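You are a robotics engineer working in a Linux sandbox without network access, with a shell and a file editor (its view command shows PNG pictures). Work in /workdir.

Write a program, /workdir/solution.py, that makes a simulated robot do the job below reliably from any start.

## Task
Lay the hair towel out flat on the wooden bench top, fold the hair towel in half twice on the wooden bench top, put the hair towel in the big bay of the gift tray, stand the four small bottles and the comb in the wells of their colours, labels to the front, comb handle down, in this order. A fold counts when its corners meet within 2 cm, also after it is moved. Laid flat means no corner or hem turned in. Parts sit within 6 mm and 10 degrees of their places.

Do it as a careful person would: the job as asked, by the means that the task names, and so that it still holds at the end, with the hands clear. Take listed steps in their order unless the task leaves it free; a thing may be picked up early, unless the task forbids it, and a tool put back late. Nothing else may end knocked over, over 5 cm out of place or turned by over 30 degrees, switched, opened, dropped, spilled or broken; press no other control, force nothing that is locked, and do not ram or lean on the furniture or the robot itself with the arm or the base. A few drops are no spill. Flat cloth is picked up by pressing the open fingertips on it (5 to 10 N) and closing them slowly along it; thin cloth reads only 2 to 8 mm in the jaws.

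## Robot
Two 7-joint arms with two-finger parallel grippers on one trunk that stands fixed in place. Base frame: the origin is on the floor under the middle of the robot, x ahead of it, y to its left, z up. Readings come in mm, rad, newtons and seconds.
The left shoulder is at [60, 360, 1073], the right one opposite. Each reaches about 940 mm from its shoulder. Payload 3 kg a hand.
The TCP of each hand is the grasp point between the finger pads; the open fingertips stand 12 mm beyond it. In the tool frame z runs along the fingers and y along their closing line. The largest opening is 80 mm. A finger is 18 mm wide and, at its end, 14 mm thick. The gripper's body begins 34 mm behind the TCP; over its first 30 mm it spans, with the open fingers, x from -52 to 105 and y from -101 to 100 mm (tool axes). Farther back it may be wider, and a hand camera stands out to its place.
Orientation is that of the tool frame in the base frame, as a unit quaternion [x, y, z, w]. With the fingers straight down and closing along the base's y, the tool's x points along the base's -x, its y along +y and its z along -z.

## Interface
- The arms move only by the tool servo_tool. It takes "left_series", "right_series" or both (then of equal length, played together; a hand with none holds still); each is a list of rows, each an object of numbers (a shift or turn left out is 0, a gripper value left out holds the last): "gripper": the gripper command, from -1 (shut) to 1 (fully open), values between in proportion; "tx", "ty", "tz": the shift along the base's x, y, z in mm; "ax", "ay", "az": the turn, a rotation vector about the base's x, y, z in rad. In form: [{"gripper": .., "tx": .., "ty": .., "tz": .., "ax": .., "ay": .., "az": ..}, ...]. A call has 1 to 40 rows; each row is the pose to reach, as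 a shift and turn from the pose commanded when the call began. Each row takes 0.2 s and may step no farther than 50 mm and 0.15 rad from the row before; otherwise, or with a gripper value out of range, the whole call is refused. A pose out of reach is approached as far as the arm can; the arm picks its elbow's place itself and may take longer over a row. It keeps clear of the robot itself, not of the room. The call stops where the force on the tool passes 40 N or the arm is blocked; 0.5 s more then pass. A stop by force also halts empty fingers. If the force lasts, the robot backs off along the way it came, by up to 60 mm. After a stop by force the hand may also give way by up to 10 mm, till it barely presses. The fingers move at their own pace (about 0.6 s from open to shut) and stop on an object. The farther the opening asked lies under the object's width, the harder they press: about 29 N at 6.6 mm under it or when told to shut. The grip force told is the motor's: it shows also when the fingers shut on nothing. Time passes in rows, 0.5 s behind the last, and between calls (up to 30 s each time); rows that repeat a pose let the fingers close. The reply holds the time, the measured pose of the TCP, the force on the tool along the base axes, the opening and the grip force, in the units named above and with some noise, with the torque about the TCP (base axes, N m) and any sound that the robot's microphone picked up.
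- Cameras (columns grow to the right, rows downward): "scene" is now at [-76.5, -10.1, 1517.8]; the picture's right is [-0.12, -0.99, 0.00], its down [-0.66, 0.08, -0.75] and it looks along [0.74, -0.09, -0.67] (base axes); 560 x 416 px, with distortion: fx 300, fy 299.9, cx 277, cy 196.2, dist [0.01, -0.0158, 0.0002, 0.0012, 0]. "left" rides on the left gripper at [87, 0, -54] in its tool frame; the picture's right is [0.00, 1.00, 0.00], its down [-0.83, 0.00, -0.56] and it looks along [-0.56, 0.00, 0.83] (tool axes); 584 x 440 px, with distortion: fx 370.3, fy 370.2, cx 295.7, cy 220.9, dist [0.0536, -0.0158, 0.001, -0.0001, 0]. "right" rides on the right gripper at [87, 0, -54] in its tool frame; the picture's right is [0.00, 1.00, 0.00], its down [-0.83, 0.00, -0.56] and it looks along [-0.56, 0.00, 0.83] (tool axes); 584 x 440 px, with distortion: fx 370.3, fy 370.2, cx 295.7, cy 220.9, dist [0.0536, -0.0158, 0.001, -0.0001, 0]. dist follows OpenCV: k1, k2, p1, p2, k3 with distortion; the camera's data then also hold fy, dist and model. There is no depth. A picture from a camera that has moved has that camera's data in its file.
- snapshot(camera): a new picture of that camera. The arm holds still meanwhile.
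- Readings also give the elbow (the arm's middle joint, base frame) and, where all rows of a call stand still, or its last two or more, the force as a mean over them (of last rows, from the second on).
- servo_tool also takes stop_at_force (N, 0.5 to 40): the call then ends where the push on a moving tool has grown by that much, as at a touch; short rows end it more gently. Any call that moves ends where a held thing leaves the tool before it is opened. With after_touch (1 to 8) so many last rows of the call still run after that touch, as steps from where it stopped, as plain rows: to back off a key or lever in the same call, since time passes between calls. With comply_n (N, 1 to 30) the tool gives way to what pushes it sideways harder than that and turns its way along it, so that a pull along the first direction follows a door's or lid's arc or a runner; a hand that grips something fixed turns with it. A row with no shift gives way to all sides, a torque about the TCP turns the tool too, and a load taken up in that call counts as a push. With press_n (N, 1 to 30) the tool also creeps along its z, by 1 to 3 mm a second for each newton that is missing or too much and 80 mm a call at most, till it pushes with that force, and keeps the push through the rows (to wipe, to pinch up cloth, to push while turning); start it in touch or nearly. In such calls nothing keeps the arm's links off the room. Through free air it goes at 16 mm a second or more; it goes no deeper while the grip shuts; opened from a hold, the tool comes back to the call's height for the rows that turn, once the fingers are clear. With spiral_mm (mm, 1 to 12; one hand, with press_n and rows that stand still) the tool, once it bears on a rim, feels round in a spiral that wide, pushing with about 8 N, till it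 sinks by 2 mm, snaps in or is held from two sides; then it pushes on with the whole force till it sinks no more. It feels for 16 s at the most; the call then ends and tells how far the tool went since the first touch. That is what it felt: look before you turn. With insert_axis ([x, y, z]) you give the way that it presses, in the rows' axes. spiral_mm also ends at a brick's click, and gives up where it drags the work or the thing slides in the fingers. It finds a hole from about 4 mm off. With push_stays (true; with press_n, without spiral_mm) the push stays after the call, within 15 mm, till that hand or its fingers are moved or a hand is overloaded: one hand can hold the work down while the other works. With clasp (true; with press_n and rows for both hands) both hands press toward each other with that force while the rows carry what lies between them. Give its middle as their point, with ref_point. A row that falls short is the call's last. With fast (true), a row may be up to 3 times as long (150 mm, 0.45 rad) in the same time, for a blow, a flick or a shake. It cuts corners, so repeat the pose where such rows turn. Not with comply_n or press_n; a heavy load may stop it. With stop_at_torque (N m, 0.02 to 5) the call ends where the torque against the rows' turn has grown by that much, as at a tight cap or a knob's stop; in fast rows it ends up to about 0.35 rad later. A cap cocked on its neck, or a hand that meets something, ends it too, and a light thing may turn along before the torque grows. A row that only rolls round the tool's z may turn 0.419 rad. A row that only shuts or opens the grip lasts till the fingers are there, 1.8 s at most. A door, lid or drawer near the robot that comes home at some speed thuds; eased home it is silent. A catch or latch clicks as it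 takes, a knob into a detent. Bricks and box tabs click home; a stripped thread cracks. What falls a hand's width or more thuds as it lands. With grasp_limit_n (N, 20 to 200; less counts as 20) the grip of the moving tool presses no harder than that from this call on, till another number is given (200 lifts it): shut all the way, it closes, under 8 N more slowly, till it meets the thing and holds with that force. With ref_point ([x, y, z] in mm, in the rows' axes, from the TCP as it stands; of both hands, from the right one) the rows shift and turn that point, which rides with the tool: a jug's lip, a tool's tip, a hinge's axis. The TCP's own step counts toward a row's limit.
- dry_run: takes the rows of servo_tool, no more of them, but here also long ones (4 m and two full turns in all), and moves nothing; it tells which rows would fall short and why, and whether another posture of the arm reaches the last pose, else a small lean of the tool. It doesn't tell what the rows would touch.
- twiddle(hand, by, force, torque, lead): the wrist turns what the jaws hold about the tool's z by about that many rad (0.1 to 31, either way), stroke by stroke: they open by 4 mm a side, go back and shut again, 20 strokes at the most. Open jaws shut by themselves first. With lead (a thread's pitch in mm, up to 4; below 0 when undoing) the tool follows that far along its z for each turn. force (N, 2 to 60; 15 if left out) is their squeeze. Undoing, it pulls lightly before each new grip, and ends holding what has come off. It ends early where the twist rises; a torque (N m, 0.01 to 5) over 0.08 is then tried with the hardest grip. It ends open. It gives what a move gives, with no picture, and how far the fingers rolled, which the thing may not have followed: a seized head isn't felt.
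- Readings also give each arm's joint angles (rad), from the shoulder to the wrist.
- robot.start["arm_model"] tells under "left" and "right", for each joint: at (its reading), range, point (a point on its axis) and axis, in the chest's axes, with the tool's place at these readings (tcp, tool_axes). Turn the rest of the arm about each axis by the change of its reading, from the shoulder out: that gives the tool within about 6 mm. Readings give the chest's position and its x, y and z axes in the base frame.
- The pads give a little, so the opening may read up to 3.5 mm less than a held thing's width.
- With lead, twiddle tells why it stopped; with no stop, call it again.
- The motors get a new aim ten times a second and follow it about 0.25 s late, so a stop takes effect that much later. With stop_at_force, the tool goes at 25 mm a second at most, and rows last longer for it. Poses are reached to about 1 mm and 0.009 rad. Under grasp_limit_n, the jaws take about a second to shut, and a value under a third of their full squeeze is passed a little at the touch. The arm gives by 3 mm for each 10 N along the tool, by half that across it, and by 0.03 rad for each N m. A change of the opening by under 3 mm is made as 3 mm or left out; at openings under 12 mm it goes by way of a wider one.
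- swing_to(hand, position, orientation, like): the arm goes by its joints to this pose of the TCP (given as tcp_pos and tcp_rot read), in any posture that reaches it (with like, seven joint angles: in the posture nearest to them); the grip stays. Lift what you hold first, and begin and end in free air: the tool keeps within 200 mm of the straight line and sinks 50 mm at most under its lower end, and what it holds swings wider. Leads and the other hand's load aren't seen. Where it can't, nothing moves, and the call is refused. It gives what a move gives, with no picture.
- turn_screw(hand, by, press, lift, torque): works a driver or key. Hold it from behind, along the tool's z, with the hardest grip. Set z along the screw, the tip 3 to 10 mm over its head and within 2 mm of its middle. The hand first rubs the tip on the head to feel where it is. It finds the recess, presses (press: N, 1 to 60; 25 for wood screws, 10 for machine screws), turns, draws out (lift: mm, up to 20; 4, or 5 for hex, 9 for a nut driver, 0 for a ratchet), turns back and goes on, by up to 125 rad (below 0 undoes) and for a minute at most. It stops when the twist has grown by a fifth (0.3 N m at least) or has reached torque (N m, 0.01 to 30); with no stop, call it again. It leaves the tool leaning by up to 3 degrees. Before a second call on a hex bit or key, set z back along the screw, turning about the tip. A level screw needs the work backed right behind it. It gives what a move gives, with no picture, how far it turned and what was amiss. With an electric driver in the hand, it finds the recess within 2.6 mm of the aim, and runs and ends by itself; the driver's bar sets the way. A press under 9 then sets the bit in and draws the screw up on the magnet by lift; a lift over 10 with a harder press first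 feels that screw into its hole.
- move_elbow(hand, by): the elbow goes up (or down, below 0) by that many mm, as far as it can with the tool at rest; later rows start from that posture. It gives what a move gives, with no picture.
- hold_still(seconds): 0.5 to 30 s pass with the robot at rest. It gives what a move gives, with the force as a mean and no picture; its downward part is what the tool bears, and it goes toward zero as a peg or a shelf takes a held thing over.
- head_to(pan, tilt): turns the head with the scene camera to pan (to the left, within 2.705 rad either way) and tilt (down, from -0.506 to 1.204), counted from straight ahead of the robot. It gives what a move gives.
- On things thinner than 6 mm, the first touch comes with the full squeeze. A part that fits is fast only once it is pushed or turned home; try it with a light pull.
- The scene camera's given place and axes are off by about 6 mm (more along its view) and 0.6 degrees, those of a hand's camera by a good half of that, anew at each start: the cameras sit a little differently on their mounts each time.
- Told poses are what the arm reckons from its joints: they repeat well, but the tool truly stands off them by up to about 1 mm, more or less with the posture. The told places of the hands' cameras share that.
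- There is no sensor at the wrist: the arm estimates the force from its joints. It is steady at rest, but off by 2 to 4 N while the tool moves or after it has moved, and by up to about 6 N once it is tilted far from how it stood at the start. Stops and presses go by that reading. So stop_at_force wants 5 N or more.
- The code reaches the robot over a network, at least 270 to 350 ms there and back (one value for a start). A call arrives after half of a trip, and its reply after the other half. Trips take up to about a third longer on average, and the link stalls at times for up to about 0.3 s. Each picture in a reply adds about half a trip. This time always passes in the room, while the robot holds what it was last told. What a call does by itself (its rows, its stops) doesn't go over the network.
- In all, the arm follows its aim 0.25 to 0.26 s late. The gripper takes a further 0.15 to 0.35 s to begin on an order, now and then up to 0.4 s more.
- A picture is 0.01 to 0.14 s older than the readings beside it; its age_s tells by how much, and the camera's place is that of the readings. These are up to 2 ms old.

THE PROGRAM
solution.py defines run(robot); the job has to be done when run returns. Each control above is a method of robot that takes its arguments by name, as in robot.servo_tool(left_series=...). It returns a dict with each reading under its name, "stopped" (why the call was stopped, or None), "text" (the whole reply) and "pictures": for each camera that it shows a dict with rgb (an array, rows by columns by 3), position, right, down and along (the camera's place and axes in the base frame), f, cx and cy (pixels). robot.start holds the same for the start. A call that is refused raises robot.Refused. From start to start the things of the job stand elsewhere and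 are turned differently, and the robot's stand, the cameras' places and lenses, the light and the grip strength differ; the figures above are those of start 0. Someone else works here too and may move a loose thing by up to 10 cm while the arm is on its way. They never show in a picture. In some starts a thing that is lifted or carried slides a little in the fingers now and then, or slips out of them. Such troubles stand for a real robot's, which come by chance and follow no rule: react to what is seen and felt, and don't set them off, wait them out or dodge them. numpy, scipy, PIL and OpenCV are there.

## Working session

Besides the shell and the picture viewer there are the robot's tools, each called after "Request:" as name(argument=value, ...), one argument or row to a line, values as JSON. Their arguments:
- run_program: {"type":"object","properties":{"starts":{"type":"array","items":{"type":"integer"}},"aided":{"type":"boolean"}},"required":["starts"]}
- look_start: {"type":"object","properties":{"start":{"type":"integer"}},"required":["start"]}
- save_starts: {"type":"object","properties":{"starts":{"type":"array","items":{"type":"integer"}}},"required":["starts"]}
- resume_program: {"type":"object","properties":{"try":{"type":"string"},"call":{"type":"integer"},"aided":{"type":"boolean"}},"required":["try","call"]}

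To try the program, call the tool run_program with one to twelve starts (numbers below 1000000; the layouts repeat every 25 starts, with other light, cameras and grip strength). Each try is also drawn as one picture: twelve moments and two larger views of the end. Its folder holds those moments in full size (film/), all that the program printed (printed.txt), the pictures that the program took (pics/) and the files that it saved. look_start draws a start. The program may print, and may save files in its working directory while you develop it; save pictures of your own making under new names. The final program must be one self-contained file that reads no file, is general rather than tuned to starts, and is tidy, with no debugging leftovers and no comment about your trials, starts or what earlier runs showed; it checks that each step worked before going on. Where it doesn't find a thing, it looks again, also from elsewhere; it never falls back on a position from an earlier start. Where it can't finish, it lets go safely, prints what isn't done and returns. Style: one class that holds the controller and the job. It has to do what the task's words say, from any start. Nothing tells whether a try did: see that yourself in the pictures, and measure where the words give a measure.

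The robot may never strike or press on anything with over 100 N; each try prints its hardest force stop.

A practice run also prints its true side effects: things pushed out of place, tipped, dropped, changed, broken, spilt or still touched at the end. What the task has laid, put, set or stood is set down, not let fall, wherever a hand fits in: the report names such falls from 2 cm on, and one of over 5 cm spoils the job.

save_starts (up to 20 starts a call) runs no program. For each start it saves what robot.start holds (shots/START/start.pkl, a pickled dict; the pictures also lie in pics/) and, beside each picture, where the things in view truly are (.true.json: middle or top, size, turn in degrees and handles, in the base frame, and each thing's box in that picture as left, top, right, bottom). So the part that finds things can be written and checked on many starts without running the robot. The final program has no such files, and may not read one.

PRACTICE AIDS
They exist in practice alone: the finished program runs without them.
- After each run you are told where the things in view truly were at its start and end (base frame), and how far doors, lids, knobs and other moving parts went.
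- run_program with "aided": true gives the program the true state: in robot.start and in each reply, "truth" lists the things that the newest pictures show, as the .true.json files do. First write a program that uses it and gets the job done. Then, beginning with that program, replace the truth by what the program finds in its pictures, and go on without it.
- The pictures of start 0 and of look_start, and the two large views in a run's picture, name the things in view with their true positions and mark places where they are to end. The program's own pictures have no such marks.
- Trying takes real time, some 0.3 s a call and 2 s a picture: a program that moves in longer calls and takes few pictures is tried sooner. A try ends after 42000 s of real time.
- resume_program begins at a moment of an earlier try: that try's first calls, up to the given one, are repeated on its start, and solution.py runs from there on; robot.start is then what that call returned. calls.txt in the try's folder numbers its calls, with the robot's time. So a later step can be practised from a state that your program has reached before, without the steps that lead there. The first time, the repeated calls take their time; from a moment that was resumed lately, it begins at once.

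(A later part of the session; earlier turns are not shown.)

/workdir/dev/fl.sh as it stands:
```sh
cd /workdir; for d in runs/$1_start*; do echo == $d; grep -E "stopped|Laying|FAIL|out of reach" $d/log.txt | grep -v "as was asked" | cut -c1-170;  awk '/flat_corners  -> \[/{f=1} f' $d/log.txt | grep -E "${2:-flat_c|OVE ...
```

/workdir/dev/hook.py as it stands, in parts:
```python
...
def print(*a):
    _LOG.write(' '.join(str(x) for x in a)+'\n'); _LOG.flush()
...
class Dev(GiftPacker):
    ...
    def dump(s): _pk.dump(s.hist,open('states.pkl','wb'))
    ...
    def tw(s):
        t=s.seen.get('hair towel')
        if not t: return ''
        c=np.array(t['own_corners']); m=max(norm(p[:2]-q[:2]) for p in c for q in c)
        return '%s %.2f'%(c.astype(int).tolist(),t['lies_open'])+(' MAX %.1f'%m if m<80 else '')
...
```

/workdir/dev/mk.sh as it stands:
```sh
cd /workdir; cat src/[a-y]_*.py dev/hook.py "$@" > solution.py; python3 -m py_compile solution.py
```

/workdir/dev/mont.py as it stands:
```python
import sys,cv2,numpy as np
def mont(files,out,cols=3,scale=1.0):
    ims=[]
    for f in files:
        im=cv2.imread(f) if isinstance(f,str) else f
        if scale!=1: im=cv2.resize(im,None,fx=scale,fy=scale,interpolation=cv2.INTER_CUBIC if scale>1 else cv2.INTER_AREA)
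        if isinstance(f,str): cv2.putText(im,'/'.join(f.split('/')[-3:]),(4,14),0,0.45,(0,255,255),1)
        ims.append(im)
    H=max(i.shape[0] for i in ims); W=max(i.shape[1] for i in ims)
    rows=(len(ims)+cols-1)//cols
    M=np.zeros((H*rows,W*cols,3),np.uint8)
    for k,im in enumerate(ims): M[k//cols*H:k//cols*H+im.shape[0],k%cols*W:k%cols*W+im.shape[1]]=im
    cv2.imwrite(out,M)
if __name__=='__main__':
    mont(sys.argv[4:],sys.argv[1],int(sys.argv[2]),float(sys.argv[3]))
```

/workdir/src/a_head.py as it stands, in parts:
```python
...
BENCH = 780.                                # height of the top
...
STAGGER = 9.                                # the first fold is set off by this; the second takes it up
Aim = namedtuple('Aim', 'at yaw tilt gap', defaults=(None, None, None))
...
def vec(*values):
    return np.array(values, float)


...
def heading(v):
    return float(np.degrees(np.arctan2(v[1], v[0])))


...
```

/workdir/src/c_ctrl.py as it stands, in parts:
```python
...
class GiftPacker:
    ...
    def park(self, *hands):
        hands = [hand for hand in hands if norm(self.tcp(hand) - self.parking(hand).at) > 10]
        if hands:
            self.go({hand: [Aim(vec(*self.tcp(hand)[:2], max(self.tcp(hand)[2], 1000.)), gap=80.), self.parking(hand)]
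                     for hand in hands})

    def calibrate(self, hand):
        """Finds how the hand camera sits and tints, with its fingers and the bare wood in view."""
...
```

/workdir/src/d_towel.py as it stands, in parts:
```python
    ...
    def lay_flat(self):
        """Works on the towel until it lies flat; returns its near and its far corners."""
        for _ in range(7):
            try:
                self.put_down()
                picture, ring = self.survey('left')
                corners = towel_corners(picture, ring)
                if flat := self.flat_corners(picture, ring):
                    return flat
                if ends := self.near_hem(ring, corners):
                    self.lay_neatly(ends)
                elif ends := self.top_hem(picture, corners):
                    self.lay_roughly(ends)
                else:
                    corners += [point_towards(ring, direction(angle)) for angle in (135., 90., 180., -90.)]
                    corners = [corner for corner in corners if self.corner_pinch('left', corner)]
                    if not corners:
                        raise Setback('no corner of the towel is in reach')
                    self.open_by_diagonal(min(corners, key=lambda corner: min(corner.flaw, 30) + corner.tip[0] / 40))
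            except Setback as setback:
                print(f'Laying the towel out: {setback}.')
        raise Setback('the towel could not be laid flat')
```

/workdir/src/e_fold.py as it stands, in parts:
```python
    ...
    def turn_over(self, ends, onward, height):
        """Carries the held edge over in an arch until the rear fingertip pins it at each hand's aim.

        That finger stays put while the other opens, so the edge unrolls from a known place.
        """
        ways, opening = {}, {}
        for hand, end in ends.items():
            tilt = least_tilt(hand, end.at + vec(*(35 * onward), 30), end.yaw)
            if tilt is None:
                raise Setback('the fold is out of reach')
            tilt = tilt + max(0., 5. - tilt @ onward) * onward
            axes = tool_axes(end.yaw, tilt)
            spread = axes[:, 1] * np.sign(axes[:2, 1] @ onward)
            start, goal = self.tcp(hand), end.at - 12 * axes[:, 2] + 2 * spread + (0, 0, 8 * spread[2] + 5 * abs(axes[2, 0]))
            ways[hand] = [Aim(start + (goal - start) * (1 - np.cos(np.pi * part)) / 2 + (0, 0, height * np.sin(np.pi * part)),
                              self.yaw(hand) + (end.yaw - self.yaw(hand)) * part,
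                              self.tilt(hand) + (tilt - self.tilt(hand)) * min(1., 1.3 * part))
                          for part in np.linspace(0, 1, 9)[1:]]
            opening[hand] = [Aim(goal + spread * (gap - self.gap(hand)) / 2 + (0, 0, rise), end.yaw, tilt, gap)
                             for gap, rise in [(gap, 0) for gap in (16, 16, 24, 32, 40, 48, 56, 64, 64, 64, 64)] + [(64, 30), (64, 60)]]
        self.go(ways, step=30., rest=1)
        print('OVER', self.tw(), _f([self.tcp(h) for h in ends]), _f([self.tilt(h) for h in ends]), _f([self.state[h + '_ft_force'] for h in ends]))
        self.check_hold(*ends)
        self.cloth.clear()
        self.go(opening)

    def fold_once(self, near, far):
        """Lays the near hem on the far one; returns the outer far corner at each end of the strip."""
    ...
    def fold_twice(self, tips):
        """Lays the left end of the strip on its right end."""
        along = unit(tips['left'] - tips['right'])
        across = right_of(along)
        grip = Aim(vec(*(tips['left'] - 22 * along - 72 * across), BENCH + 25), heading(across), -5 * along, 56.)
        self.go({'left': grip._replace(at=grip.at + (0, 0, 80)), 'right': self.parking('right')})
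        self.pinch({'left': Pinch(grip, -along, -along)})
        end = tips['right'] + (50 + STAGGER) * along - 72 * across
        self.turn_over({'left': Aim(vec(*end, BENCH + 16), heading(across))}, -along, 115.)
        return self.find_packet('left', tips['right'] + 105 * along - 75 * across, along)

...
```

Request:
run_program(
  starts=[1,3,5,9],
  aided=true,
)

```text
start 1: the program ran to its end; ended at 207 s after 77 calls; force stops 0; side effects: none; picture: runs/027_start1/film.png
truly, at the start (base frame, mm): hair towel middle [718.0, 123.0, 809.0], its own corners [[807.0, 200.0, 783.0], [705.0, 99.0, 784.0], [594.0, 165.0, 783.0], [751.0, 54.0, 784.0]], 20% lying open; wooden bench top top [770.0, -150.0, 780.0], turned -90.0 degrees; big bay of the gift tray top [667.0, -240.0, 784.0], turned -90.0 degrees; mini shampoo middle [754.0, -407.0, 833.0], turned 34.0 degrees; mini conditioner middle [628.0, -495.0, 841.0], turned -105.0 degrees; hair oil middle [564.0, -625.0, 821.0], turned 27.0 degrees; hair serum middle [568.0, -515.0, 833.0], turned -90.0 degrees; comb middle [568.0, -459.0, 855.0], turned -90.0 degrees; kit board middle [600.0, -455.0, 795.0], turned -90.0 degrees; gift tray middle [705.0, -240.0, 798.0], turned -90.0 degrees
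truly, at the end (base frame, mm): hair towel middle [774.0, 44.0, 792.0], its own corners [[844.0, -60.0, 788.0], [848.0, -57.0, 797.0], [844.0, -46.0, 802.0], [845.0, -53.0, 783.0]], 27% lying open; wooden bench top top [770.0, -150.0, 780.0], turned -90.0 degrees; big bay of the gift tray top [667.0, -240.0, 784.0], turned -90.0 degrees; mini shampoo middle [754.0, -407.0, 833.0], turned 34.0 degrees; mini conditioner middle [628.0, -495.0, 841.0], turned -105.0 degrees; hair oil middle [564.0, -625.0, 821.0], turned 27.0 degrees; hair serum middle [568.0, -515.0, 833.0], turned -90.0 degrees; comb middle [568.0, -459.0, 855.0], turned -90.0 degrees; gift tray middle [705.0, -240.0, 798.0], turned -90.0 degrees; lab beaker middle [995.0, 225.0, 827.0], turned -180.0 degrees; kit board middle [600.0, -455.0, 795.0], turned -90.0 degrees
truly, parts that move: kitchen scale tare button slides from 0 (shut) to 2 (open) mm: -0 at the start, -0 to -0 on the way, -0 at the end

start 3: the program ran to its end; ended at 201 s after 77 calls; force stops 0; side effects: none; picture: runs/027_start3/film.png
truly, at the start (base frame, mm): hair towel middle [704.0, 199.0, 810.0], its own corners [[799.0, 265.0, 783.0], [688.0, 172.0, 784.0], [593.0, 249.0, 783.0], [826.0, 199.0, 788.0]], 19% lying open; wooden bench top top [770.0, -50.0, 780.0], turned -90.0 degrees; big bay of the gift tray top [667.0, -140.0, 784.0], turned -90.0 degrees; mini shampoo middle [725.0, -377.0, 833.0], turned 123.0 degrees; mini conditioner middle [628.0, -395.0, 841.0], turned -105.0 degrees; hair oil middle [562.0, -492.0, 821.0], turned -17.0 degrees; hair serum middle [568.0, -415.0, 833.0], turned -90.0 degrees; comb middle [568.0, -359.0, 855.0], turned -90.0 degrees; kit board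 middle [600.0, -355.0, 795.0], turned -90.0 degrees; gift tray middle [705.0, -140.0, 798.0], turned -90.0 degrees
truly, at the end (base frame, mm): hair towel middle [784.0, 106.0, 792.0], its own corners [[868.0, 15.0, 790.0], [869.0, 12.0, 796.0], [868.0, 23.0, 800.0], [850.0, 10.0, 784.0]], 27% lying open; wooden bench top top [770.0, -50.0, 780.0], turned -90.0 degrees; big bay of the gift tray top [667.0, -140.0, 784.0], turned -90.0 degrees; mini shampoo middle [725.0, -377.0, 833.0], turned 123.0 degrees; mini conditioner middle [628.0, -395.0, 841.0], turned -105.0 degrees; hair oil middle [562.0, -492.0, 821.0], turned -17.0 degrees; hair serum middle [568.0, -415.0, 833.0], turned -90.0 degrees; comb middle [568.0, -359.0, 855.0], turned -90.0 degrees; gift tray middle [705.0, -140.0, 798.0], turned -90.0 degrees; lab beaker middle [995.0, 325.0, 827.0], turned 180.0 degrees; kit board middle [600.0, -355.0, 795.0], turned -90.0 degrees
truly, parts that move: flip lid turns from 0 (shut) to 165 (open) degrees: 0 at the start, 0 to 0 on the way, 0 at the end; kitchen scale tare button slides from 0 (shut) to 2 (open) mm: -0 at the start, -0 to -0 on the way, -0 at the end

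start 5: the program ran to its end; ended at 208 s after 77 calls; force stops 0; side effects: none; picture: runs/027_start5/film.png
truly, at the start (base frame, mm): hair towel middle [743.0, 124.0, 808.0], its own corners [[822.0, 197.0, 783.0], [724.0, 89.0, 783.0], [623.0, 180.0, 783.0], [870.0, 157.0, 785.0]], 20% lying open; wooden bench top top [770.0, -150.0, 780.0], turned -90.0 degrees; big bay of the gift tray top [667.0, -240.0, 784.0], turned -90.0 degrees; mini shampoo middle [661.0, -626.0, 833.0], turned -119.0 degrees; mini conditioner middle [628.0, -495.0, 841.0], turned -105.0 degrees; hair oil middle [742.0, -487.0, 821.0], turned 82.0 degrees; hair serum middle [568.0, -515.0, 833.0], turned -90.0 degrees; comb middle [568.0, -459.0, 855.0], turned -90.0 degrees; kit board middle [600.0, -455.0, 795.0], turned -90.0 degrees; gift tray middle [705.0, -240.0, 798.0], turned -90.0 degrees
truly, at the end (base frame, mm): hair towel middle [776.0, 38.0, 792.0], its own corners [[847.0, -53.0, 788.0], [854.0, -69.0, 793.0], [851.0, -56.0, 805.0], [850.0, -45.0, 783.0]], 27% lying open; wooden bench top top [770.0, -150.0, 780.0], turned -90.0 degrees; big bay of the gift tray top [667.0, -240.0, 784.0], turned -90.0 degrees; mini shampoo middle [661.0, -626.0, 833.0], turned -119.0 degrees; mini conditioner middle [628.0, -495.0, 841.0], turned -105.0 degrees; hair oil middle [742.0, -487.0, 821.0], turned 82.0 degrees; hair serum middle [568.0, -515.0, 833.0], turned -90.0 degrees; comb middle [568.0, -459.0, 855.0], turned -90.0 degrees; gift tray middle [705.0, -240.0, 798.0], turned -90.0 degrees; lab beaker middle [995.0, 225.0, 827.0], turned -180.0 degrees; kit board middle [600.0, -455.0, 795.0], turned -90.0 degrees
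truly, parts that move: flip lid turns from 0 (shut) to 165 (open) degrees: 0 at the start, 0 to 0 on the way, 0 at the end; kitchen scale tare button slides from 0 (shut) to 2 (open) mm: -0 at the start, -0 to -0 on the way, -0 at the end

start 9: the program ran to its end; ended at 199 s after 77 calls; force stops 0; side effects: none; picture: runs/027_start9/film.png
truly, at the start (base frame, mm): hair towel middle [693.0, 22.0, 809.0], its own corners [[798.0, 66.0, 783.0], [670.0, -3.0, 783.0], [585.0, 88.0, 784.0], [820.0, 14.0, 786.0]], 19% lying open; wooden bench top top [770.0, -200.0, 780.0], turned -90.0 degrees; big bay of the gift tray top [667.0, -290.0, 784.0], turned -90.0 degrees; mini shampoo middle [757.0, -608.0, 833.0], turned -112.0 degrees; mini conditioner middle [628.0, -545.0, 841.0], turned -105.0 degrees; hair oil middle [697.0, -524.0, 821.0], turned 74.0 degrees; hair serum middle [568.0, -565.0, 833.0], turned -90.0 degrees; comb middle [568.0, -509.0, 855.0], turned -90.0 degrees; kit board middle [600.0, -505.0, 795.0], turned -90.0 degrees; gift tray middle [705.0, -290.0, 798.0], turned -90.0 degrees
truly, at the end (base frame, mm): hair towel middle [772.0, 43.0, 791.0], its own corners [[844.0, -59.0, 787.0], [844.0, -61.0, 795.0], [836.0, -50.0, 802.0], [847.0, -50.0, 783.0]], 26% lying open; wooden bench top top [770.0, -200.0, 780.0], turned -90.0 degrees; big bay of the gift tray top [667.0, -290.0, 784.0], turned -90.0 degrees; mini shampoo middle [757.0, -608.0, 833.0], turned -112.0 degrees; mini conditioner middle [628.0, -545.0, 841.0], turned -105.0 degrees; hair oil middle [697.0, -524.0, 821.0], turned 74.0 degrees; hair serum middle [568.0, -565.0, 833.0], turned -90.0 degrees; comb middle [568.0, -509.0,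 855.0], turned -90.0 degrees; lab beaker middle [995.0, 175.0, 827.0], turned -180.0 degrees; gift tray middle [705.0, -290.0, 798.0], turned -90.0 degrees; kit board middle [600.0, -505.0, 795.0], turned -90.0 degrees
truly, parts that move: flip lid turns from 0 (shut) to 165 (open) degrees: 0 at the start, 0 to 0 on the way, 0 at the end; kitchen scale tare button slides from 0 (shut) to 2 (open) mm: -0 at the start, -0 to -0 on the way, -0 at the end
```

```bash
cd /workdir; sh dev/fl.sh 027 "OVER|turn_over|END|find_p|close_up .*8[0-9][0-9],.* -> <8|pinch" 190; python3 dev/mont.py /tmp/a.png 4 0.7 $(for s in 1 3 5 9; do ls runs/027_start$s/pics/*.png | tail -1; done)
```

```text
== runs/027_start1
#57 t162 close_up [left <844,360 -133 a85 f0.4>] -> <842,354 -137 a91 f0.7> | w 79.9 79.9 | 
#58 t162 close_up [right <848,-53 134 a86 f0.2>] -> <849,-57 137 a92 f1.0> | w 79.9 79.9 | 
#64 t173 pinch  -> None | w 4.1 4.1 | [[594, -56, 830], [586, 351, 829], [837, 359, 792], [840, -57, 793]] 0.88
OVER [[801, -63, 794], [794, 342, 793], [832, 360, 790], [842, -57, 793]] 0.51 [[802.2, 317.9, 801.8] [805.2, -41.1, 804.3]] [[4.6, 0.1] [18.3, 7.5]] [[-1.60 -0.50 1.10] [-0.50 0.10 2.20]]
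#66 t180 turn_over  -> None | w 64.4 64.4 | [[842, -63, 795], [835, 345, 801], [833, 361, 787], [844, -55, 790]] 0.51
END left [[764.2, 326.5] [-0.0, 1.0] 69.84 150.26] [-4.1, 7.6]
END right [[773.9, -33.6] [-0.0, 1.0] 69.48 149.11] [-0.3, -9.9]
#73 t196 pinch  -> None | w 9.2 79.9 | [[843, -60, 795], [828, 317, 859], [815, 335, 838], [844, -52, 790]] 0.46
OVER [[843, -60, 794], [832, 6, 841], [820, 25, 822], [844, -52, 790]] 0.26 [[773.9, -9.9, 810.5]] [[9.6, -5.4]] [[-0.80 -1.30 3.50]]
#75 t204 turn_over  -> None | w 64.0 79.9 | [[844, -60, 788], [848, -57, 797], [844, -46, 802], [845, -53, 783]] 0.27 MAX 14.0
#77 t206 find_packet [left [771.5, 36.1] [-0.0, 1.0]] -> [[769.5, 46.8] [-0.0, 1.0] 208.13 160.83] | w 79.9 79.9 | 
== runs/027_start3
#57 t157 close_up [left <840,418 -132 a85 f0.3>] -> <842,417 -136 a93 f1.4> | w 79.9 79.9 | 
#58 t157 close_up [right <849,12 135 a87 f0.4>] -> <855,8 140 a96 f2.2> | w 79.9 79.9 | 
#64 t167 pinch  -> None | w 4.3 6.1 | [[603, 5, 830], [593, 409, 827], [837, 418, 793], [844, 5, 793]] 0.88
OVER [[812, 3, 793], [801, 401, 792], [830, 419, 792], [845, 8, 794]] 0.48 [[802.8, 381.1, 801.4] [808.4, 20.8, 807.0]] [[4.9, -0.2] [31.3, 15.5]] [[0.50 2.10 2.50] [1.80 0.00 5.70]]
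#66 t174 turn_over  -> None | w 64.1 64.1 | [[865, 14, 800], [832, 405, 800], [831, 421, 788], [848, 6, 784]] 0.50
END left [[761.8, 387.5] [-0.0, 1.0] 69.81 147.94] [-7.6, 7.5]
END right [[793.9, 30.9] [-0.0, 1.0] 69.39 154.38] [17.0, -10.1]
#73 t190 pinch  -> None | w 8.6 79.9 | [[865, 17, 799], [823, 387, 850], [811, 400, 841], [849, 9, 784]] 0.45
OVER [[865, 17, 800], [855, 69, 828], [850, 85, 814], [849, 9, 784]] 0.26 MAX 76.0 [[794.3, 50.2, 810.4]] [[8.2, -4.0]] [[-0.80 1.30 3.20]]
#75 t198 turn_over  -> None | w 64.1 79.9 | [[868, 15, 790], [869, 12, 796], [868, 23, 800], [850, 10, 784]] 0.27 MAX 22.2
#77 t200 find_packet [left [788.2, 96.7] [-0.1, 1.0]] -> [[778.5, 105.5] [-0.1, 1.0] 210.83 158.90] | w 79.9 79.9 | 
== runs/027_start5
#57 t163 close_up [left <844,359 -132 a88 f0.4>] -> <841,354 -136 a92 f0.6> | w 80.0 80.0 | 
#58 t163 close_up [right <847,-56 132 a83 f0.2>] -> <847,-56 137 a91 f0.8> | w 80.0 80.0 | 
#64 t176 pinch  -> None | w 4.4 4.4 | [[596, -52, 835], [586, 353, 827], [837, 360, 791], [838, -58, 794]] 0.89
OVER [[801, -62, 799], [793, 344, 792], [831, 360, 790], [840, -57, 794]] 0.51 [[801.9, 318.3, 801.6] [803.5, -40.8, 803.7]] [[4.9, -0.0] [17.2, 7.1]] [[-1.70 -0.70 1.60] [2.00 1.80 1.40]]
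#66 t184 turn_over  -> None | w 63.6 63.6 | [[838, -63, 798], [832, 346, 802], [832, 360, 787], [842, -56, 791]] 0.51
END left [[760.6, 325.6] [-0.0, 1.0] 69.78 149.37] [-6.9, 6.9]
END right [[770.0, -29.9] [-0.0, 1.0] 69.59 146.20] [-4.2, -7.2]
#73 t198 pinch  -> None | w 8.4 79.6 | [[838, -58, 798], [818, 332, 845], [810, 319, 821], [843, -51, 791]] 0.46
OVER [[842, -56, 798], [811, 22, 842], [819, 13, 809], [846, -48, 790]] 0.25 [[768.9, -7.5, 811.0]] [[7.8, -5.1]] [[-0.90 0.10 3.80]]
#75 t206 turn_over  -> None | w 63.6 79.6 | [[847, -53, 788], [854, -69, 793], [851, -56, 805], [850, -45, 783]] 0.27 MAX 24.3
#77 t208 find_packet [left [766.5, 39.8] [-0.0, 1.0]] -> [[773.2, 36.3] [-0.1, 1.0] 215.04 164.47] | w 79.6 79.6 | 
== runs/027_start9
#57 t156 close_up [left <841,356 -132 a86 f0.3>] -> <843,355 -138 a93 f1.2> | w 80.0 80.0 | 
#58 t156 close_up [right <845,-55 134 a85 f0.3>] -> <848,-57 138 a91 f0.9> | w 80.0 80.0 | 
#64 t168 pinch  -> None | w 4.4 4.0 | [[591, -56, 826], [586, 351, 826], [836, 359, 792], [840, -57, 794]] 0.88
OVER [[796, -62, 794], [793, 342, 792], [832, 360, 791], [842, -56, 794]] 0.50 [[802.7, 319.2, 801.5] [804.8, -40.6, 803.8]] [[4.7, 0.0] [17.5, 7.0]] [[2.40 -0.80 2.00] [1.70 1.60 -0.30]]
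#66 t175 turn_over  -> None | w 64.0 64.4 | [[839, -65, 795], [835, 344, 800], [834, 359, 787], [842, -56, 792]] 0.51
END left [[764.7, 327.7] [-0.0, 1.0] 69.65 149.38] [-4.9, 7.6]
END right [[770.6, -35.4] [-0.0, 1.0] 69.62 145.61] [-4.4, -12.1]
#73 t188 pinch  -> None | w 7.2 80.0 | [[840, -61, 795], [827, 330, 842], [807, 329, 843], [842, -52, 792]] 0.46
OVER [[840, -61, 793], [831, -38, 838], [799, 16, 823], [843, -52, 790]] 0.26 [[768.2, -13.2, 811.4]] [[8.5, -4.9]] [[-1.10 0.40 3.30]]
#75 t197 turn_over  -> None | w 64.4 80.0 | [[844, -59, 787], [844, -61, 795], [836, -50, 802], [847, -50, 783]] 0.26 MAX 13.6
#77 t199 find_packet [left [767.6, 34.7] [-0.0, 1.0]] -> [[766.4, 44.0] [-0.0, 1.0] 211.77 157.27] | w 80.0 80.0 | 
```

View /tmp/a.png

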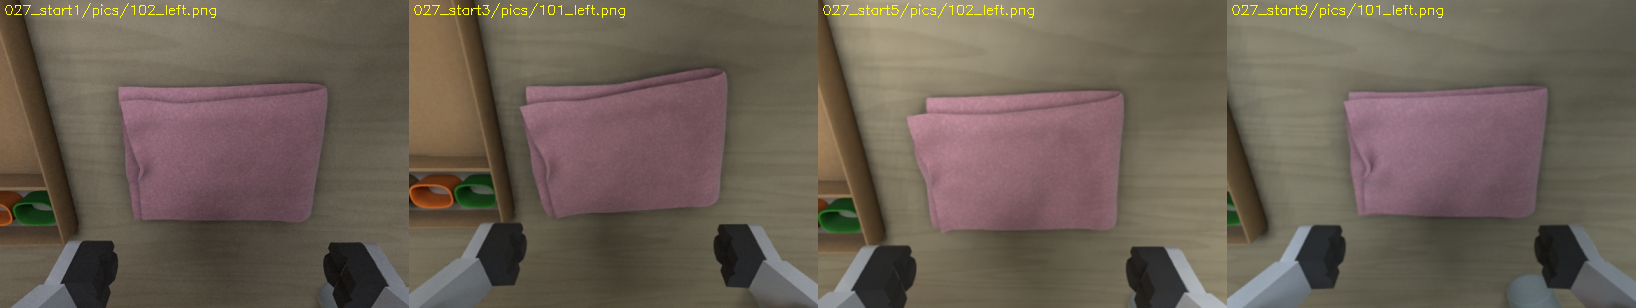

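```bash
cd /workdir; python3 - <<'E'
s=open('src/e_fold.py').read()
s=s.replace("vec(*(35 * onward), 30)","vec(*(20 * onward), 10)")
s=s.replace("""            opening[hand] = [Aim(goal + spread * (gap - self.gap(hand)) / 2 + (0, 0, rise), end.yaw, tilt, gap)
                             for gap, rise in [(gap, 0) for gap in (16, 16, 24, 32, 40, 48, 56, 64, 64, 64, 64)] + [(64, 30), (64, 60)]]
""","""            opening[hand] = [Aim(goal + spread * out + (0, 0, rise), end.yaw, tilt, gap) for gap, out, rise in REL[len(ends)]]
            opening[hand].append(Aim(goal + spread * 20 + (0, 0, 70)))
""")
s=s.replace("- 22 * along - 72 * across), BENCH + 25), heading(across), -5 * along, 56.)","- (V['gap'] / 2 - 6) * along - V['off'] * across), BENCH + 25), heading(across), -5 * along, V['gap'])")
s=s.replace("(50 + STAGGER) * along - 72 * across","(V['gap'] - 4 + STAGGER) * along - V['off'] * across")
open('src/e_fold.py','w').write(s)
E
cat > dev/r2.py <<'E'
SLOW=[(g,(g-4)/2,0) for g in (16,16,24,32,40,48,56,60,60,60,60)]+[(60,28,30)]
PIN=[(16,4,0)]*4+[(80,o,0) for o in (16,28,36,36,36,36)]+[(80,36,30)]
FREE=[(16,0,0)]*4+[(16,0,8)]+[(80,0,8)]*4+[(80,20,12),(80,30,40)]
REL={2:SLOW,1:PIN}; V={}
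VS=[dict(off=72,gap=56.,r=PIN),dict(off=60,gap=56.,r=PIN),dict(off=60,gap=56.,r=FREE),dict(off=60,gap=46.,r=PIN)]
def run(robot):
    j=Dev(robot)
    for t in robot.start.get('truth',[]): j.seen[t['name']]=t
    j.lane=j.seen['wooden bench top']['top'][1]+15
    j.park('left'); j.calibrate('right'); j.park('right'); j.calibrate('left')
    for k in range(8):
        V.update(VS[k%4]); REL[1]=V['r']
        try:
            t0=j.state['t']; f=j.lay_flat(); t1=j.state['t']
            tips=j.fold_once(*f); c=np.array(j.seen['hair towel']['own_corners'])
            o=np.argsort(c[:,1]); r=o[:2][np.argsort(c[o[:2],2])]; l=o[2:][np.argsort(c[o[2:],2])]
            s1='F1 r%s l%s'%((c[r[1]]-c[r[0]])[:2].astype(int),(c[l[1]]-c[l[0]])[:2].astype(int))
            b=j.fold_twice(tips); c=np.array(j.seen['hair towel']['own_corners'])
            print('RES v%d n%d lay %.0fs'%(k%4,j.n,t1-t0),s1,'| L2,3,4',*[(c[i]-c[r[0]])[:2].astype(int) for i in (r[1],l[1],l[0])],j.tw().split()[-1],'box %.0f %.0f'%b[2:],'w %.1f'%j.lastw)
        except Setback as e: print('RES v%d FAILED'%(k%4),e)
    j.dump()
_p=Dev.pinch
def _pp(s,p):
    _p(s,p); s.lastw=s.gap('left')
Dev.pinch=_pp
E
sed -i 's/for _ in range(7):/for _ in range(12):/' src/d_towel.py; sh dev/mk.sh dev/r2.py
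```

```text
(no output)
```

Request:
run_program(
  starts=[3,10,11,12],
  aided=true,
)

```text
start 3: the program ran to its end; ended at 1509 s after 592 calls; force stops 0; side effects: none; picture: runs/028_start3/film.png
truly, at the start (base frame, mm): hair towel middle [704.0, 199.0, 810.0], its own corners [[799.0, 265.0, 783.0], [688.0, 172.0, 784.0], [593.0, 249.0, 783.0], [826.0, 199.0, 788.0]], 19% lying open; wooden bench top top [770.0, -50.0, 780.0], turned -90.0 degrees; big bay of the gift tray top [667.0, -140.0, 784.0], turned -90.0 degrees; mini shampoo middle [725.0, -377.0, 833.0], turned 123.0 degrees; mini conditioner middle [628.0, -395.0, 841.0], turned -105.0 degrees; hair oil middle [562.0, -492.0, 821.0], turned -17.0 degrees; hair serum middle [568.0, -415.0, 833.0], turned -90.0 degrees; comb middle [568.0, -359.0, 855.0], turned -90.0 degrees; kit board middle [600.0, -355.0, 795.0], turned -90.0 degrees; gift tray middle [705.0, -140.0, 798.0], turned -90.0 degrees
truly, at the end (base frame, mm): hair towel middle [665.0, 374.0, 792.0], its own corners [[659.0, 476.0, 783.0], [666.0, 180.0, 786.0], [677.0, 202.0, 783.0], [676.0, 559.0, 783.0]], 46% lying open; wooden bench top top [770.0, -50.0, 780.0], turned -90.0 degrees; hair oil middle [562.0, -492.0, 821.0], turned -17.0 degrees; hair serum middle [568.0, -415.0, 833.0], turned -90.0 degrees; sponge middle [850.0, 620.0, 796.0]; measuring jug middle [1045.0, 590.0, 852.0], turned -90.0 degrees; lab beaker middle [995.0, 325.0, 827.0], turned 180.0 degrees
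truly, parts that move: flip lid turns from 0 (shut) to 165 (open) degrees: 0 at the start, 0 to 0 on the way, 0 at the end; kitchen scale tare button slides from 0 (shut) to 2 (open) mm: -0 at the start, -0 to -0 on the way, -0 at the end

start 10: the program ran to its end; ended at 2381 s after 839 calls; force stops 0; side effects: none; picture: runs/028_start10/film.png
truly, at the start (base frame, mm): hair towel middle [636.0, 122.0, 810.0], its own corners [[750.0, 140.0, 783.0], [610.0, 101.0, 783.0], [573.0, 233.0, 783.0], [645.0, 46.0, 785.0]], 21% lying open; wooden bench top top [770.0, -150.0, 780.0], turned -90.0 degrees; big bay of the gift tray top [667.0, -240.0, 784.0], turned -90.0 degrees; mini shampoo middle [642.0, -385.0, 841.0], turned -7.0 degrees; mini conditioner middle [628.0, -495.0, 841.0], turned -105.0 degrees; hair oil middle [744.0, -498.0, 821.0], turned -136.0 degrees; hair serum middle [568.0, -515.0, 833.0], turned -90.0 degrees; comb middle [568.0, -459.0, 855.0], turned -90.0 degrees; kit board middle [600.0, -455.0, 795.0], turned -90.0 degrees; gift tray middle [705.0, -240.0, 798.0], turned -90.0 degrees
truly, at the end (base frame, mm): hair towel middle [772.0, 39.0, 792.0], its own corners [[847.0, -62.0, 795.0], [842.0, -60.0, 788.0], [845.0, -52.0, 783.0], [846.0, -57.0, 805.0]], 26% lying open; wooden bench top top [770.0, -150.0, 780.0], turned -90.0 degrees; big bay of the gift tray top [667.0, -240.0, 784.0], turned -90.0 degrees; mini shampoo middle [642.0, -385.0, 841.0], turned -7.0 degrees; mini conditioner middle [628.0, -495.0, 841.0], turned -105.0 degrees; hair oil middle [744.0, -498.0, 821.0], turned -136.0 degrees; hair serum middle [568.0, -515.0, 833.0], turned -90.0 degrees; comb middle [568.0,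 -459.0, 855.0], turned -90.0 degrees; gift tray middle [705.0, -240.0, 798.0], turned -90.0 degrees; lab beaker middle [995.0, 225.0, 827.0], turned -180.0 degrees; kit board middle [600.0, -455.0, 795.0], turned -90.0 degrees
truly, parts that move: kitchen scale tare button slides from 0 (shut) to 2 (open) mm: -0 at the start, -0 to -0 on the way, -0 at the end

start 11: the program ran to its end; ended at 1135 s after 444 calls; force stops 0; side effects: none; picture: runs/028_start11/film.png
truly, at the start (base frame, mm): hair towel middle [707.0, 35.0, 810.0], its own corners [[792.0, 109.0, 783.0], [692.0, 6.0, 785.0], [581.0, 74.0, 783.0], [835.0, 66.0, 797.0]], 19% lying open; wooden bench top top [770.0, -250.0, 780.0], turned -90.0 degrees; big bay of the gift tray top [667.0, -340.0, 784.0], turned -90.0 degrees; mini shampoo middle [538.0, -685.0, 833.0], turned 69.0 degrees; mini conditioner middle [628.0, -595.0, 841.0], turned -105.0 degrees; hair oil middle [749.0, -615.0, 821.0], turned 132.0 degrees; hair serum middle [568.0, -615.0, 833.0], turned -90.0 degrees; comb middle [568.0, -559.0, 855.0], turned -90.0 degrees; kit board middle [600.0, -555.0, 795.0], turned -90.0 degrees; gift tray middle [705.0, -340.0, 798.0], turned -90.0 degrees
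truly, at the end (base frame, mm): hair towel middle [790.0, 159.0, 796.0], its own corners [[864.0, 35.0, 786.0], [813.0, 285.0, 797.0], [814.0, 344.0, 783.0], [878.0, 82.0, 785.0]], 30% lying open; wooden bench top top [770.0, -250.0, 780.0], turned -90.0 degrees; big bay of the gift tray top [667.0, -340.0, 784.0], turned -90.0 degrees; mini shampoo middle [538.0, -685.0, 833.0], turned 69.0 degrees; mini conditioner middle [628.0, -595.0, 841.0], turned -105.0 degrees; hair oil middle [749.0, -615.0, 821.0], turned 132.0 degrees; hair serum middle [568.0, -615.0, 833.0], turned -90.0 degrees; comb middle [568.0, -559.0, 855.0], turned -90.0 degrees; sponge middle [850.0, 420.0, 796.0]; measuring jug middle [1045.0, 390.0, 852.0], turned -90.0 degrees; lab beaker middle [995.0, 125.0, 827.0], turned -180.0 degrees; kit board middle [600.0, -555.0, 795.0], turned -90.0 degrees; kitchen scale middle [1180.0, 185.0, 789.0], turned -90.0 degrees; surface cleaner bottle middle [1230.0, 410.0, 892.0], turned 180.0 degrees
truly, parts that move: flip lid turns from 0 (shut) to 165 (open) degrees: 0 at the start, 0 to 0 on the way, 0 at the end; kitchen scale tare button slides from 0 (shut) to 2 (open) mm: -0 at the start, -0 to -0 on the way, -0 at the end

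start 12: the program ran to its end; ended at 1911 s after 596 calls; force stops 0; side effects: none; picture: runs/028_start12/film.png
truly, at the start (base frame, mm): hair towel middle [694.0, 206.0, 809.0], its own corners [[791.0, 265.0, 783.0], [675.0, 179.0, 783.0], [582.0, 262.0, 783.0], [820.0, 197.0, 790.0]], 19% lying open; wooden bench top top [770.0, -50.0, 780.0], turned -90.0 degrees; big bay of the gift tray top [667.0, -140.0, 784.0], turned -90.0 degrees; mini shampoo middle [721.0, -360.0, 833.0], turned -141.0 degrees; mini conditioner middle [628.0, -395.0, 841.0], turned -105.0 degrees; hair oil middle [616.0, -285.0, 829.0], turned 165.0 degrees; hair serum middle [568.0, -415.0, 833.0], turned -90.0 degrees; comb middle [568.0, -359.0, 855.0], turned -90.0 degrees; kit board middle [600.0, -355.0, 795.0], turned -90.0 degrees; gift tray middle [705.0, -140.0, 798.0], turned -90.0 degrees
truly, at the end (base frame, mm): hair towel middle [642.0, 386.0, 794.0], its own corners [[713.0, 591.0, 783.0], [590.0, 287.0, 783.0], [681.0, 263.0, 786.0], [703.0, 565.0, 783.0]], 38% lying open; wooden bench top top [770.0, -50.0, 780.0], turned -90.0 degrees; big bay of the gift tray top [667.0, -141.0, 784.0], turned -90.0 degrees; sponge middle [850.0, 620.0, 796.0]; measuring jug middle [1045.0, 590.0, 852.0], turned -90.0 degrees; gift tray middle [705.0, -141.0, 798.0], turned -90.0 degrees; shampoo bottle middle [719.0, 499.0, 444.0], turned 0.0 degrees
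truly, parts that move: flip lid turns from 0 (shut) to 165 (open) degrees: 0 at the start, 0 to 0 on the way, 0 at the end; kitchen scale tare button slides from 0 (shut) to 2 (open) mm: -0 at the start, -0 to -0 on the way, -0 at the end
```

```bash
cd /workdir; for s in 3 10 11 12; do echo == $s; grep RES runs/028_start$s/log.txt | cut -c1-150; grep Laying runs/028_start$s/log.txt | sed 's/[0-9.]\+/N/g' | cut -c1-110 | sort | uniq -c; done
```

```text
== 3
RES v0 n77 lay 138s F1 r[10  2] l[  1 -12] | L2,3,4 [11  1] [12 -8] [10  3] 14.4 box 210 158 w 8.6
RES v1 n228 lay 395s F1 r[-3 -6] l[ -1 -11] | L2,3,4 [-1 -7] [4 0] [0 9] 16.0 box 211 158 w 6.3
RES v2 n317 lay 195s F1 r[ 1 -4] l[  0 -11] | L2,3,4 [ 2 -4] [  8 -12] [20  2] 20.1 box 213 169 w 8.8
RES v3 FAILED the towel could not be laid flat
RES v0 FAILED the towel could not be laid flat
RES v1 FAILED the towel could not be laid flat
RES v2 FAILED the towel could not be laid flat
RES v3 FAILED the towel could not be laid flat
     56 Laying the towel out: the corner is not where it wasN
      1 Laying the towel out: the right hand has no hold on the clothN
== 10
RES v0 n77 lay 142s F1 r[-3 -8] l[  1 -15] | L2,3,4 [-4 -9] [ 1 -6] [-3  4] 13.0 box 210 157 w 6.5
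RES v1 n228 lay 391s F1 r[-3 -8] l[  2 -15] | L2,3,4 [-3 -7] [-30   2] [-1 11] 30.4 box 209 168 w 6.8
RES v2 n317 lay 204s F1 r[-2 -4] l[ -2 -10] | L2,3,4 [ 2 -5] [ 10 -20] [ 10 -13] 22.4 box 224 163 w 8.1
RES v3 n449 lay 331s F1 r[ 7 -7] l[ -1 -13] | L2,3,4 [ 8 -8] [10 -9] [ 9 -1] 13.5 box 210 156 w 7.1
RES v0 n539 lay 212s F1 r[-5 -6] l[  0 -10] | L2,3,4 [ 0 -6] [  7 -23] [  6 -20] 24.0 box 219 161 w 8.4
RES v1 FAILED the towel could not be laid flat
RES v2 n729 lay 238s F1 r[-4 -9] l[  1 -15] | L2,3,4 [-4 -9] [ 2 -4] [-3  5] 14.0 box 209 163 w 10.8
RES v3 n839 lay 266s F1 r[-2 -8] l[  1 -13] | L2,3,4 [-3 -8] [  2 -10] [ 1 -5] 10.2 box 208 160 w 7.4
      8 Laying the towel out: the corner is not where it wasN
      3 Laying the towel out: the left hand has no hold on the clothN
== 11
RES v0 n79 lay 144s F1 r[-4 -8] l[  0 -14] | L2,3,4 [-5 -8] [-2 -4] [-5  5] 13.0 box 211 164 w 6.1
RES v1 FAILED the towel could not be laid flat
RES v2 FAILED the towel could not be laid flat
RES v3 FAILED the towel could not be laid flat
RES v0 FAILED the towel could not be laid flat
RES v1 FAILED the towel could not be laid flat
RES v2 FAILED the towel could not be laid flat
RES v3 FAILED the towel could not be laid flat
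     81 Laying the towel out: the corner is not where it wasN
== 12
RES v0 n103 lay 228s F1 r[ 4 -2] l[  1 -13] | L2,3,4 [ 5 -2] [  2 -18] [  0 -10] 18.1 box 216 162 w 8.2
RES v1 n213 lay 254s F1 r[-4 -3] l[  1 -11] | L2,3,4 [-3 -2] [-11 -21] [ -9 -12] 23.7 box 212 163 w 8.2
RES v2 FAILED the towel could not be laid flat
RES v3 FAILED the towel could not be laid flat
RES v0 FAILED the towel could not be laid flat
RES v1 FAILED the towel could not be laid flat
RES v2 FAILED the towel could not be laid flat
RES v3 FAILED the towel could not be laid flat
     69 Laying the towel out: the corner is not where it wasN
```

```bash
cd /workdir; for s in 3 11 12; do grep -E "close_up|top_hem \[.*-> \{" runs/028_start$s/log.txt | tail -2 | cut -c1-170; done;  grep -E "close_up.*!!" runs/028_start10/log.txt | cut -c1-100; python3 dev/mont.py /tmp/a.png 4 0.7 $(for s in 3 11 12; do ls runs/028_start$s/pics/*.png | sort -V | tail -2; done)
```

```text
#571 t1437 close_up [left <625,571 -43 a108 f4.5>] -> <626,554 -36 a125 f11.8> | w 79.7 79.9 | 
#584 t1476 close_up [left <569,305 10 a114 f5.5>] -> <572,304 10 a115 f7.3> | w 79.6 79.9 | 
#440 t1124 close_up [left <838,376 -122 a72 f10.6>] -> !! the corner is not where it was | w 79.4 80.0 | 
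#444 t1134 close_up [left <834,379 -108 a66 f13.9>] -> !! the corner is not where it was | w 79.4 80.0 | 
#594 t1905 top_hem [pic [<556,197 48 a97 f1.3> <709,588 -105 a81 f1.6> <779,519 -158 a77 f3.9> <676,259 158 a138 f39.1>]] -> {left:<779,519 -158 a77 f3.9> right:<556,197 
#596 t1911 close_up [left <779,519 -158 a77 f3.9>] -> !! the corner is not where it was | w 79.9 79.9 | 
#557 t1586 close_up [left <787,398 -177 a90 f1.1>] -> !! the corner is not where it was | w 79.7 80.
#563 t1601 close_up [left <788,398 -177 a90 f1.3>] -> !! the corner is not where it was | w 79.7 80.
#569 t1616 close_up [left <788,398 -177 a88 f1.4>] -> !! the corner is not where it was | w 79.7 80.
#575 t1631 close_up [left <788,398 -177 a88 f1.1>] -> !! the corner is not where it was | w 79.7 80.
#581 t1646 close_up [left <788,398 -177 a90 f1.3>] -> !! the corner is not where it was | w 79.7 80.
#587 t1662 close_up [left <788,399 -176 a90 f1.4>] -> !! the corner is not where it was | w 79.7 80.
#593 t1676 close_up [left <788,398 -177 a88 f1.3>] -> !! the corner is not where it was | w 79.7 80.
#599 t1691 close_up [left <787,398 -178 a91 f1.2>] -> !! the corner is not where it was | w 79.7 80.
```

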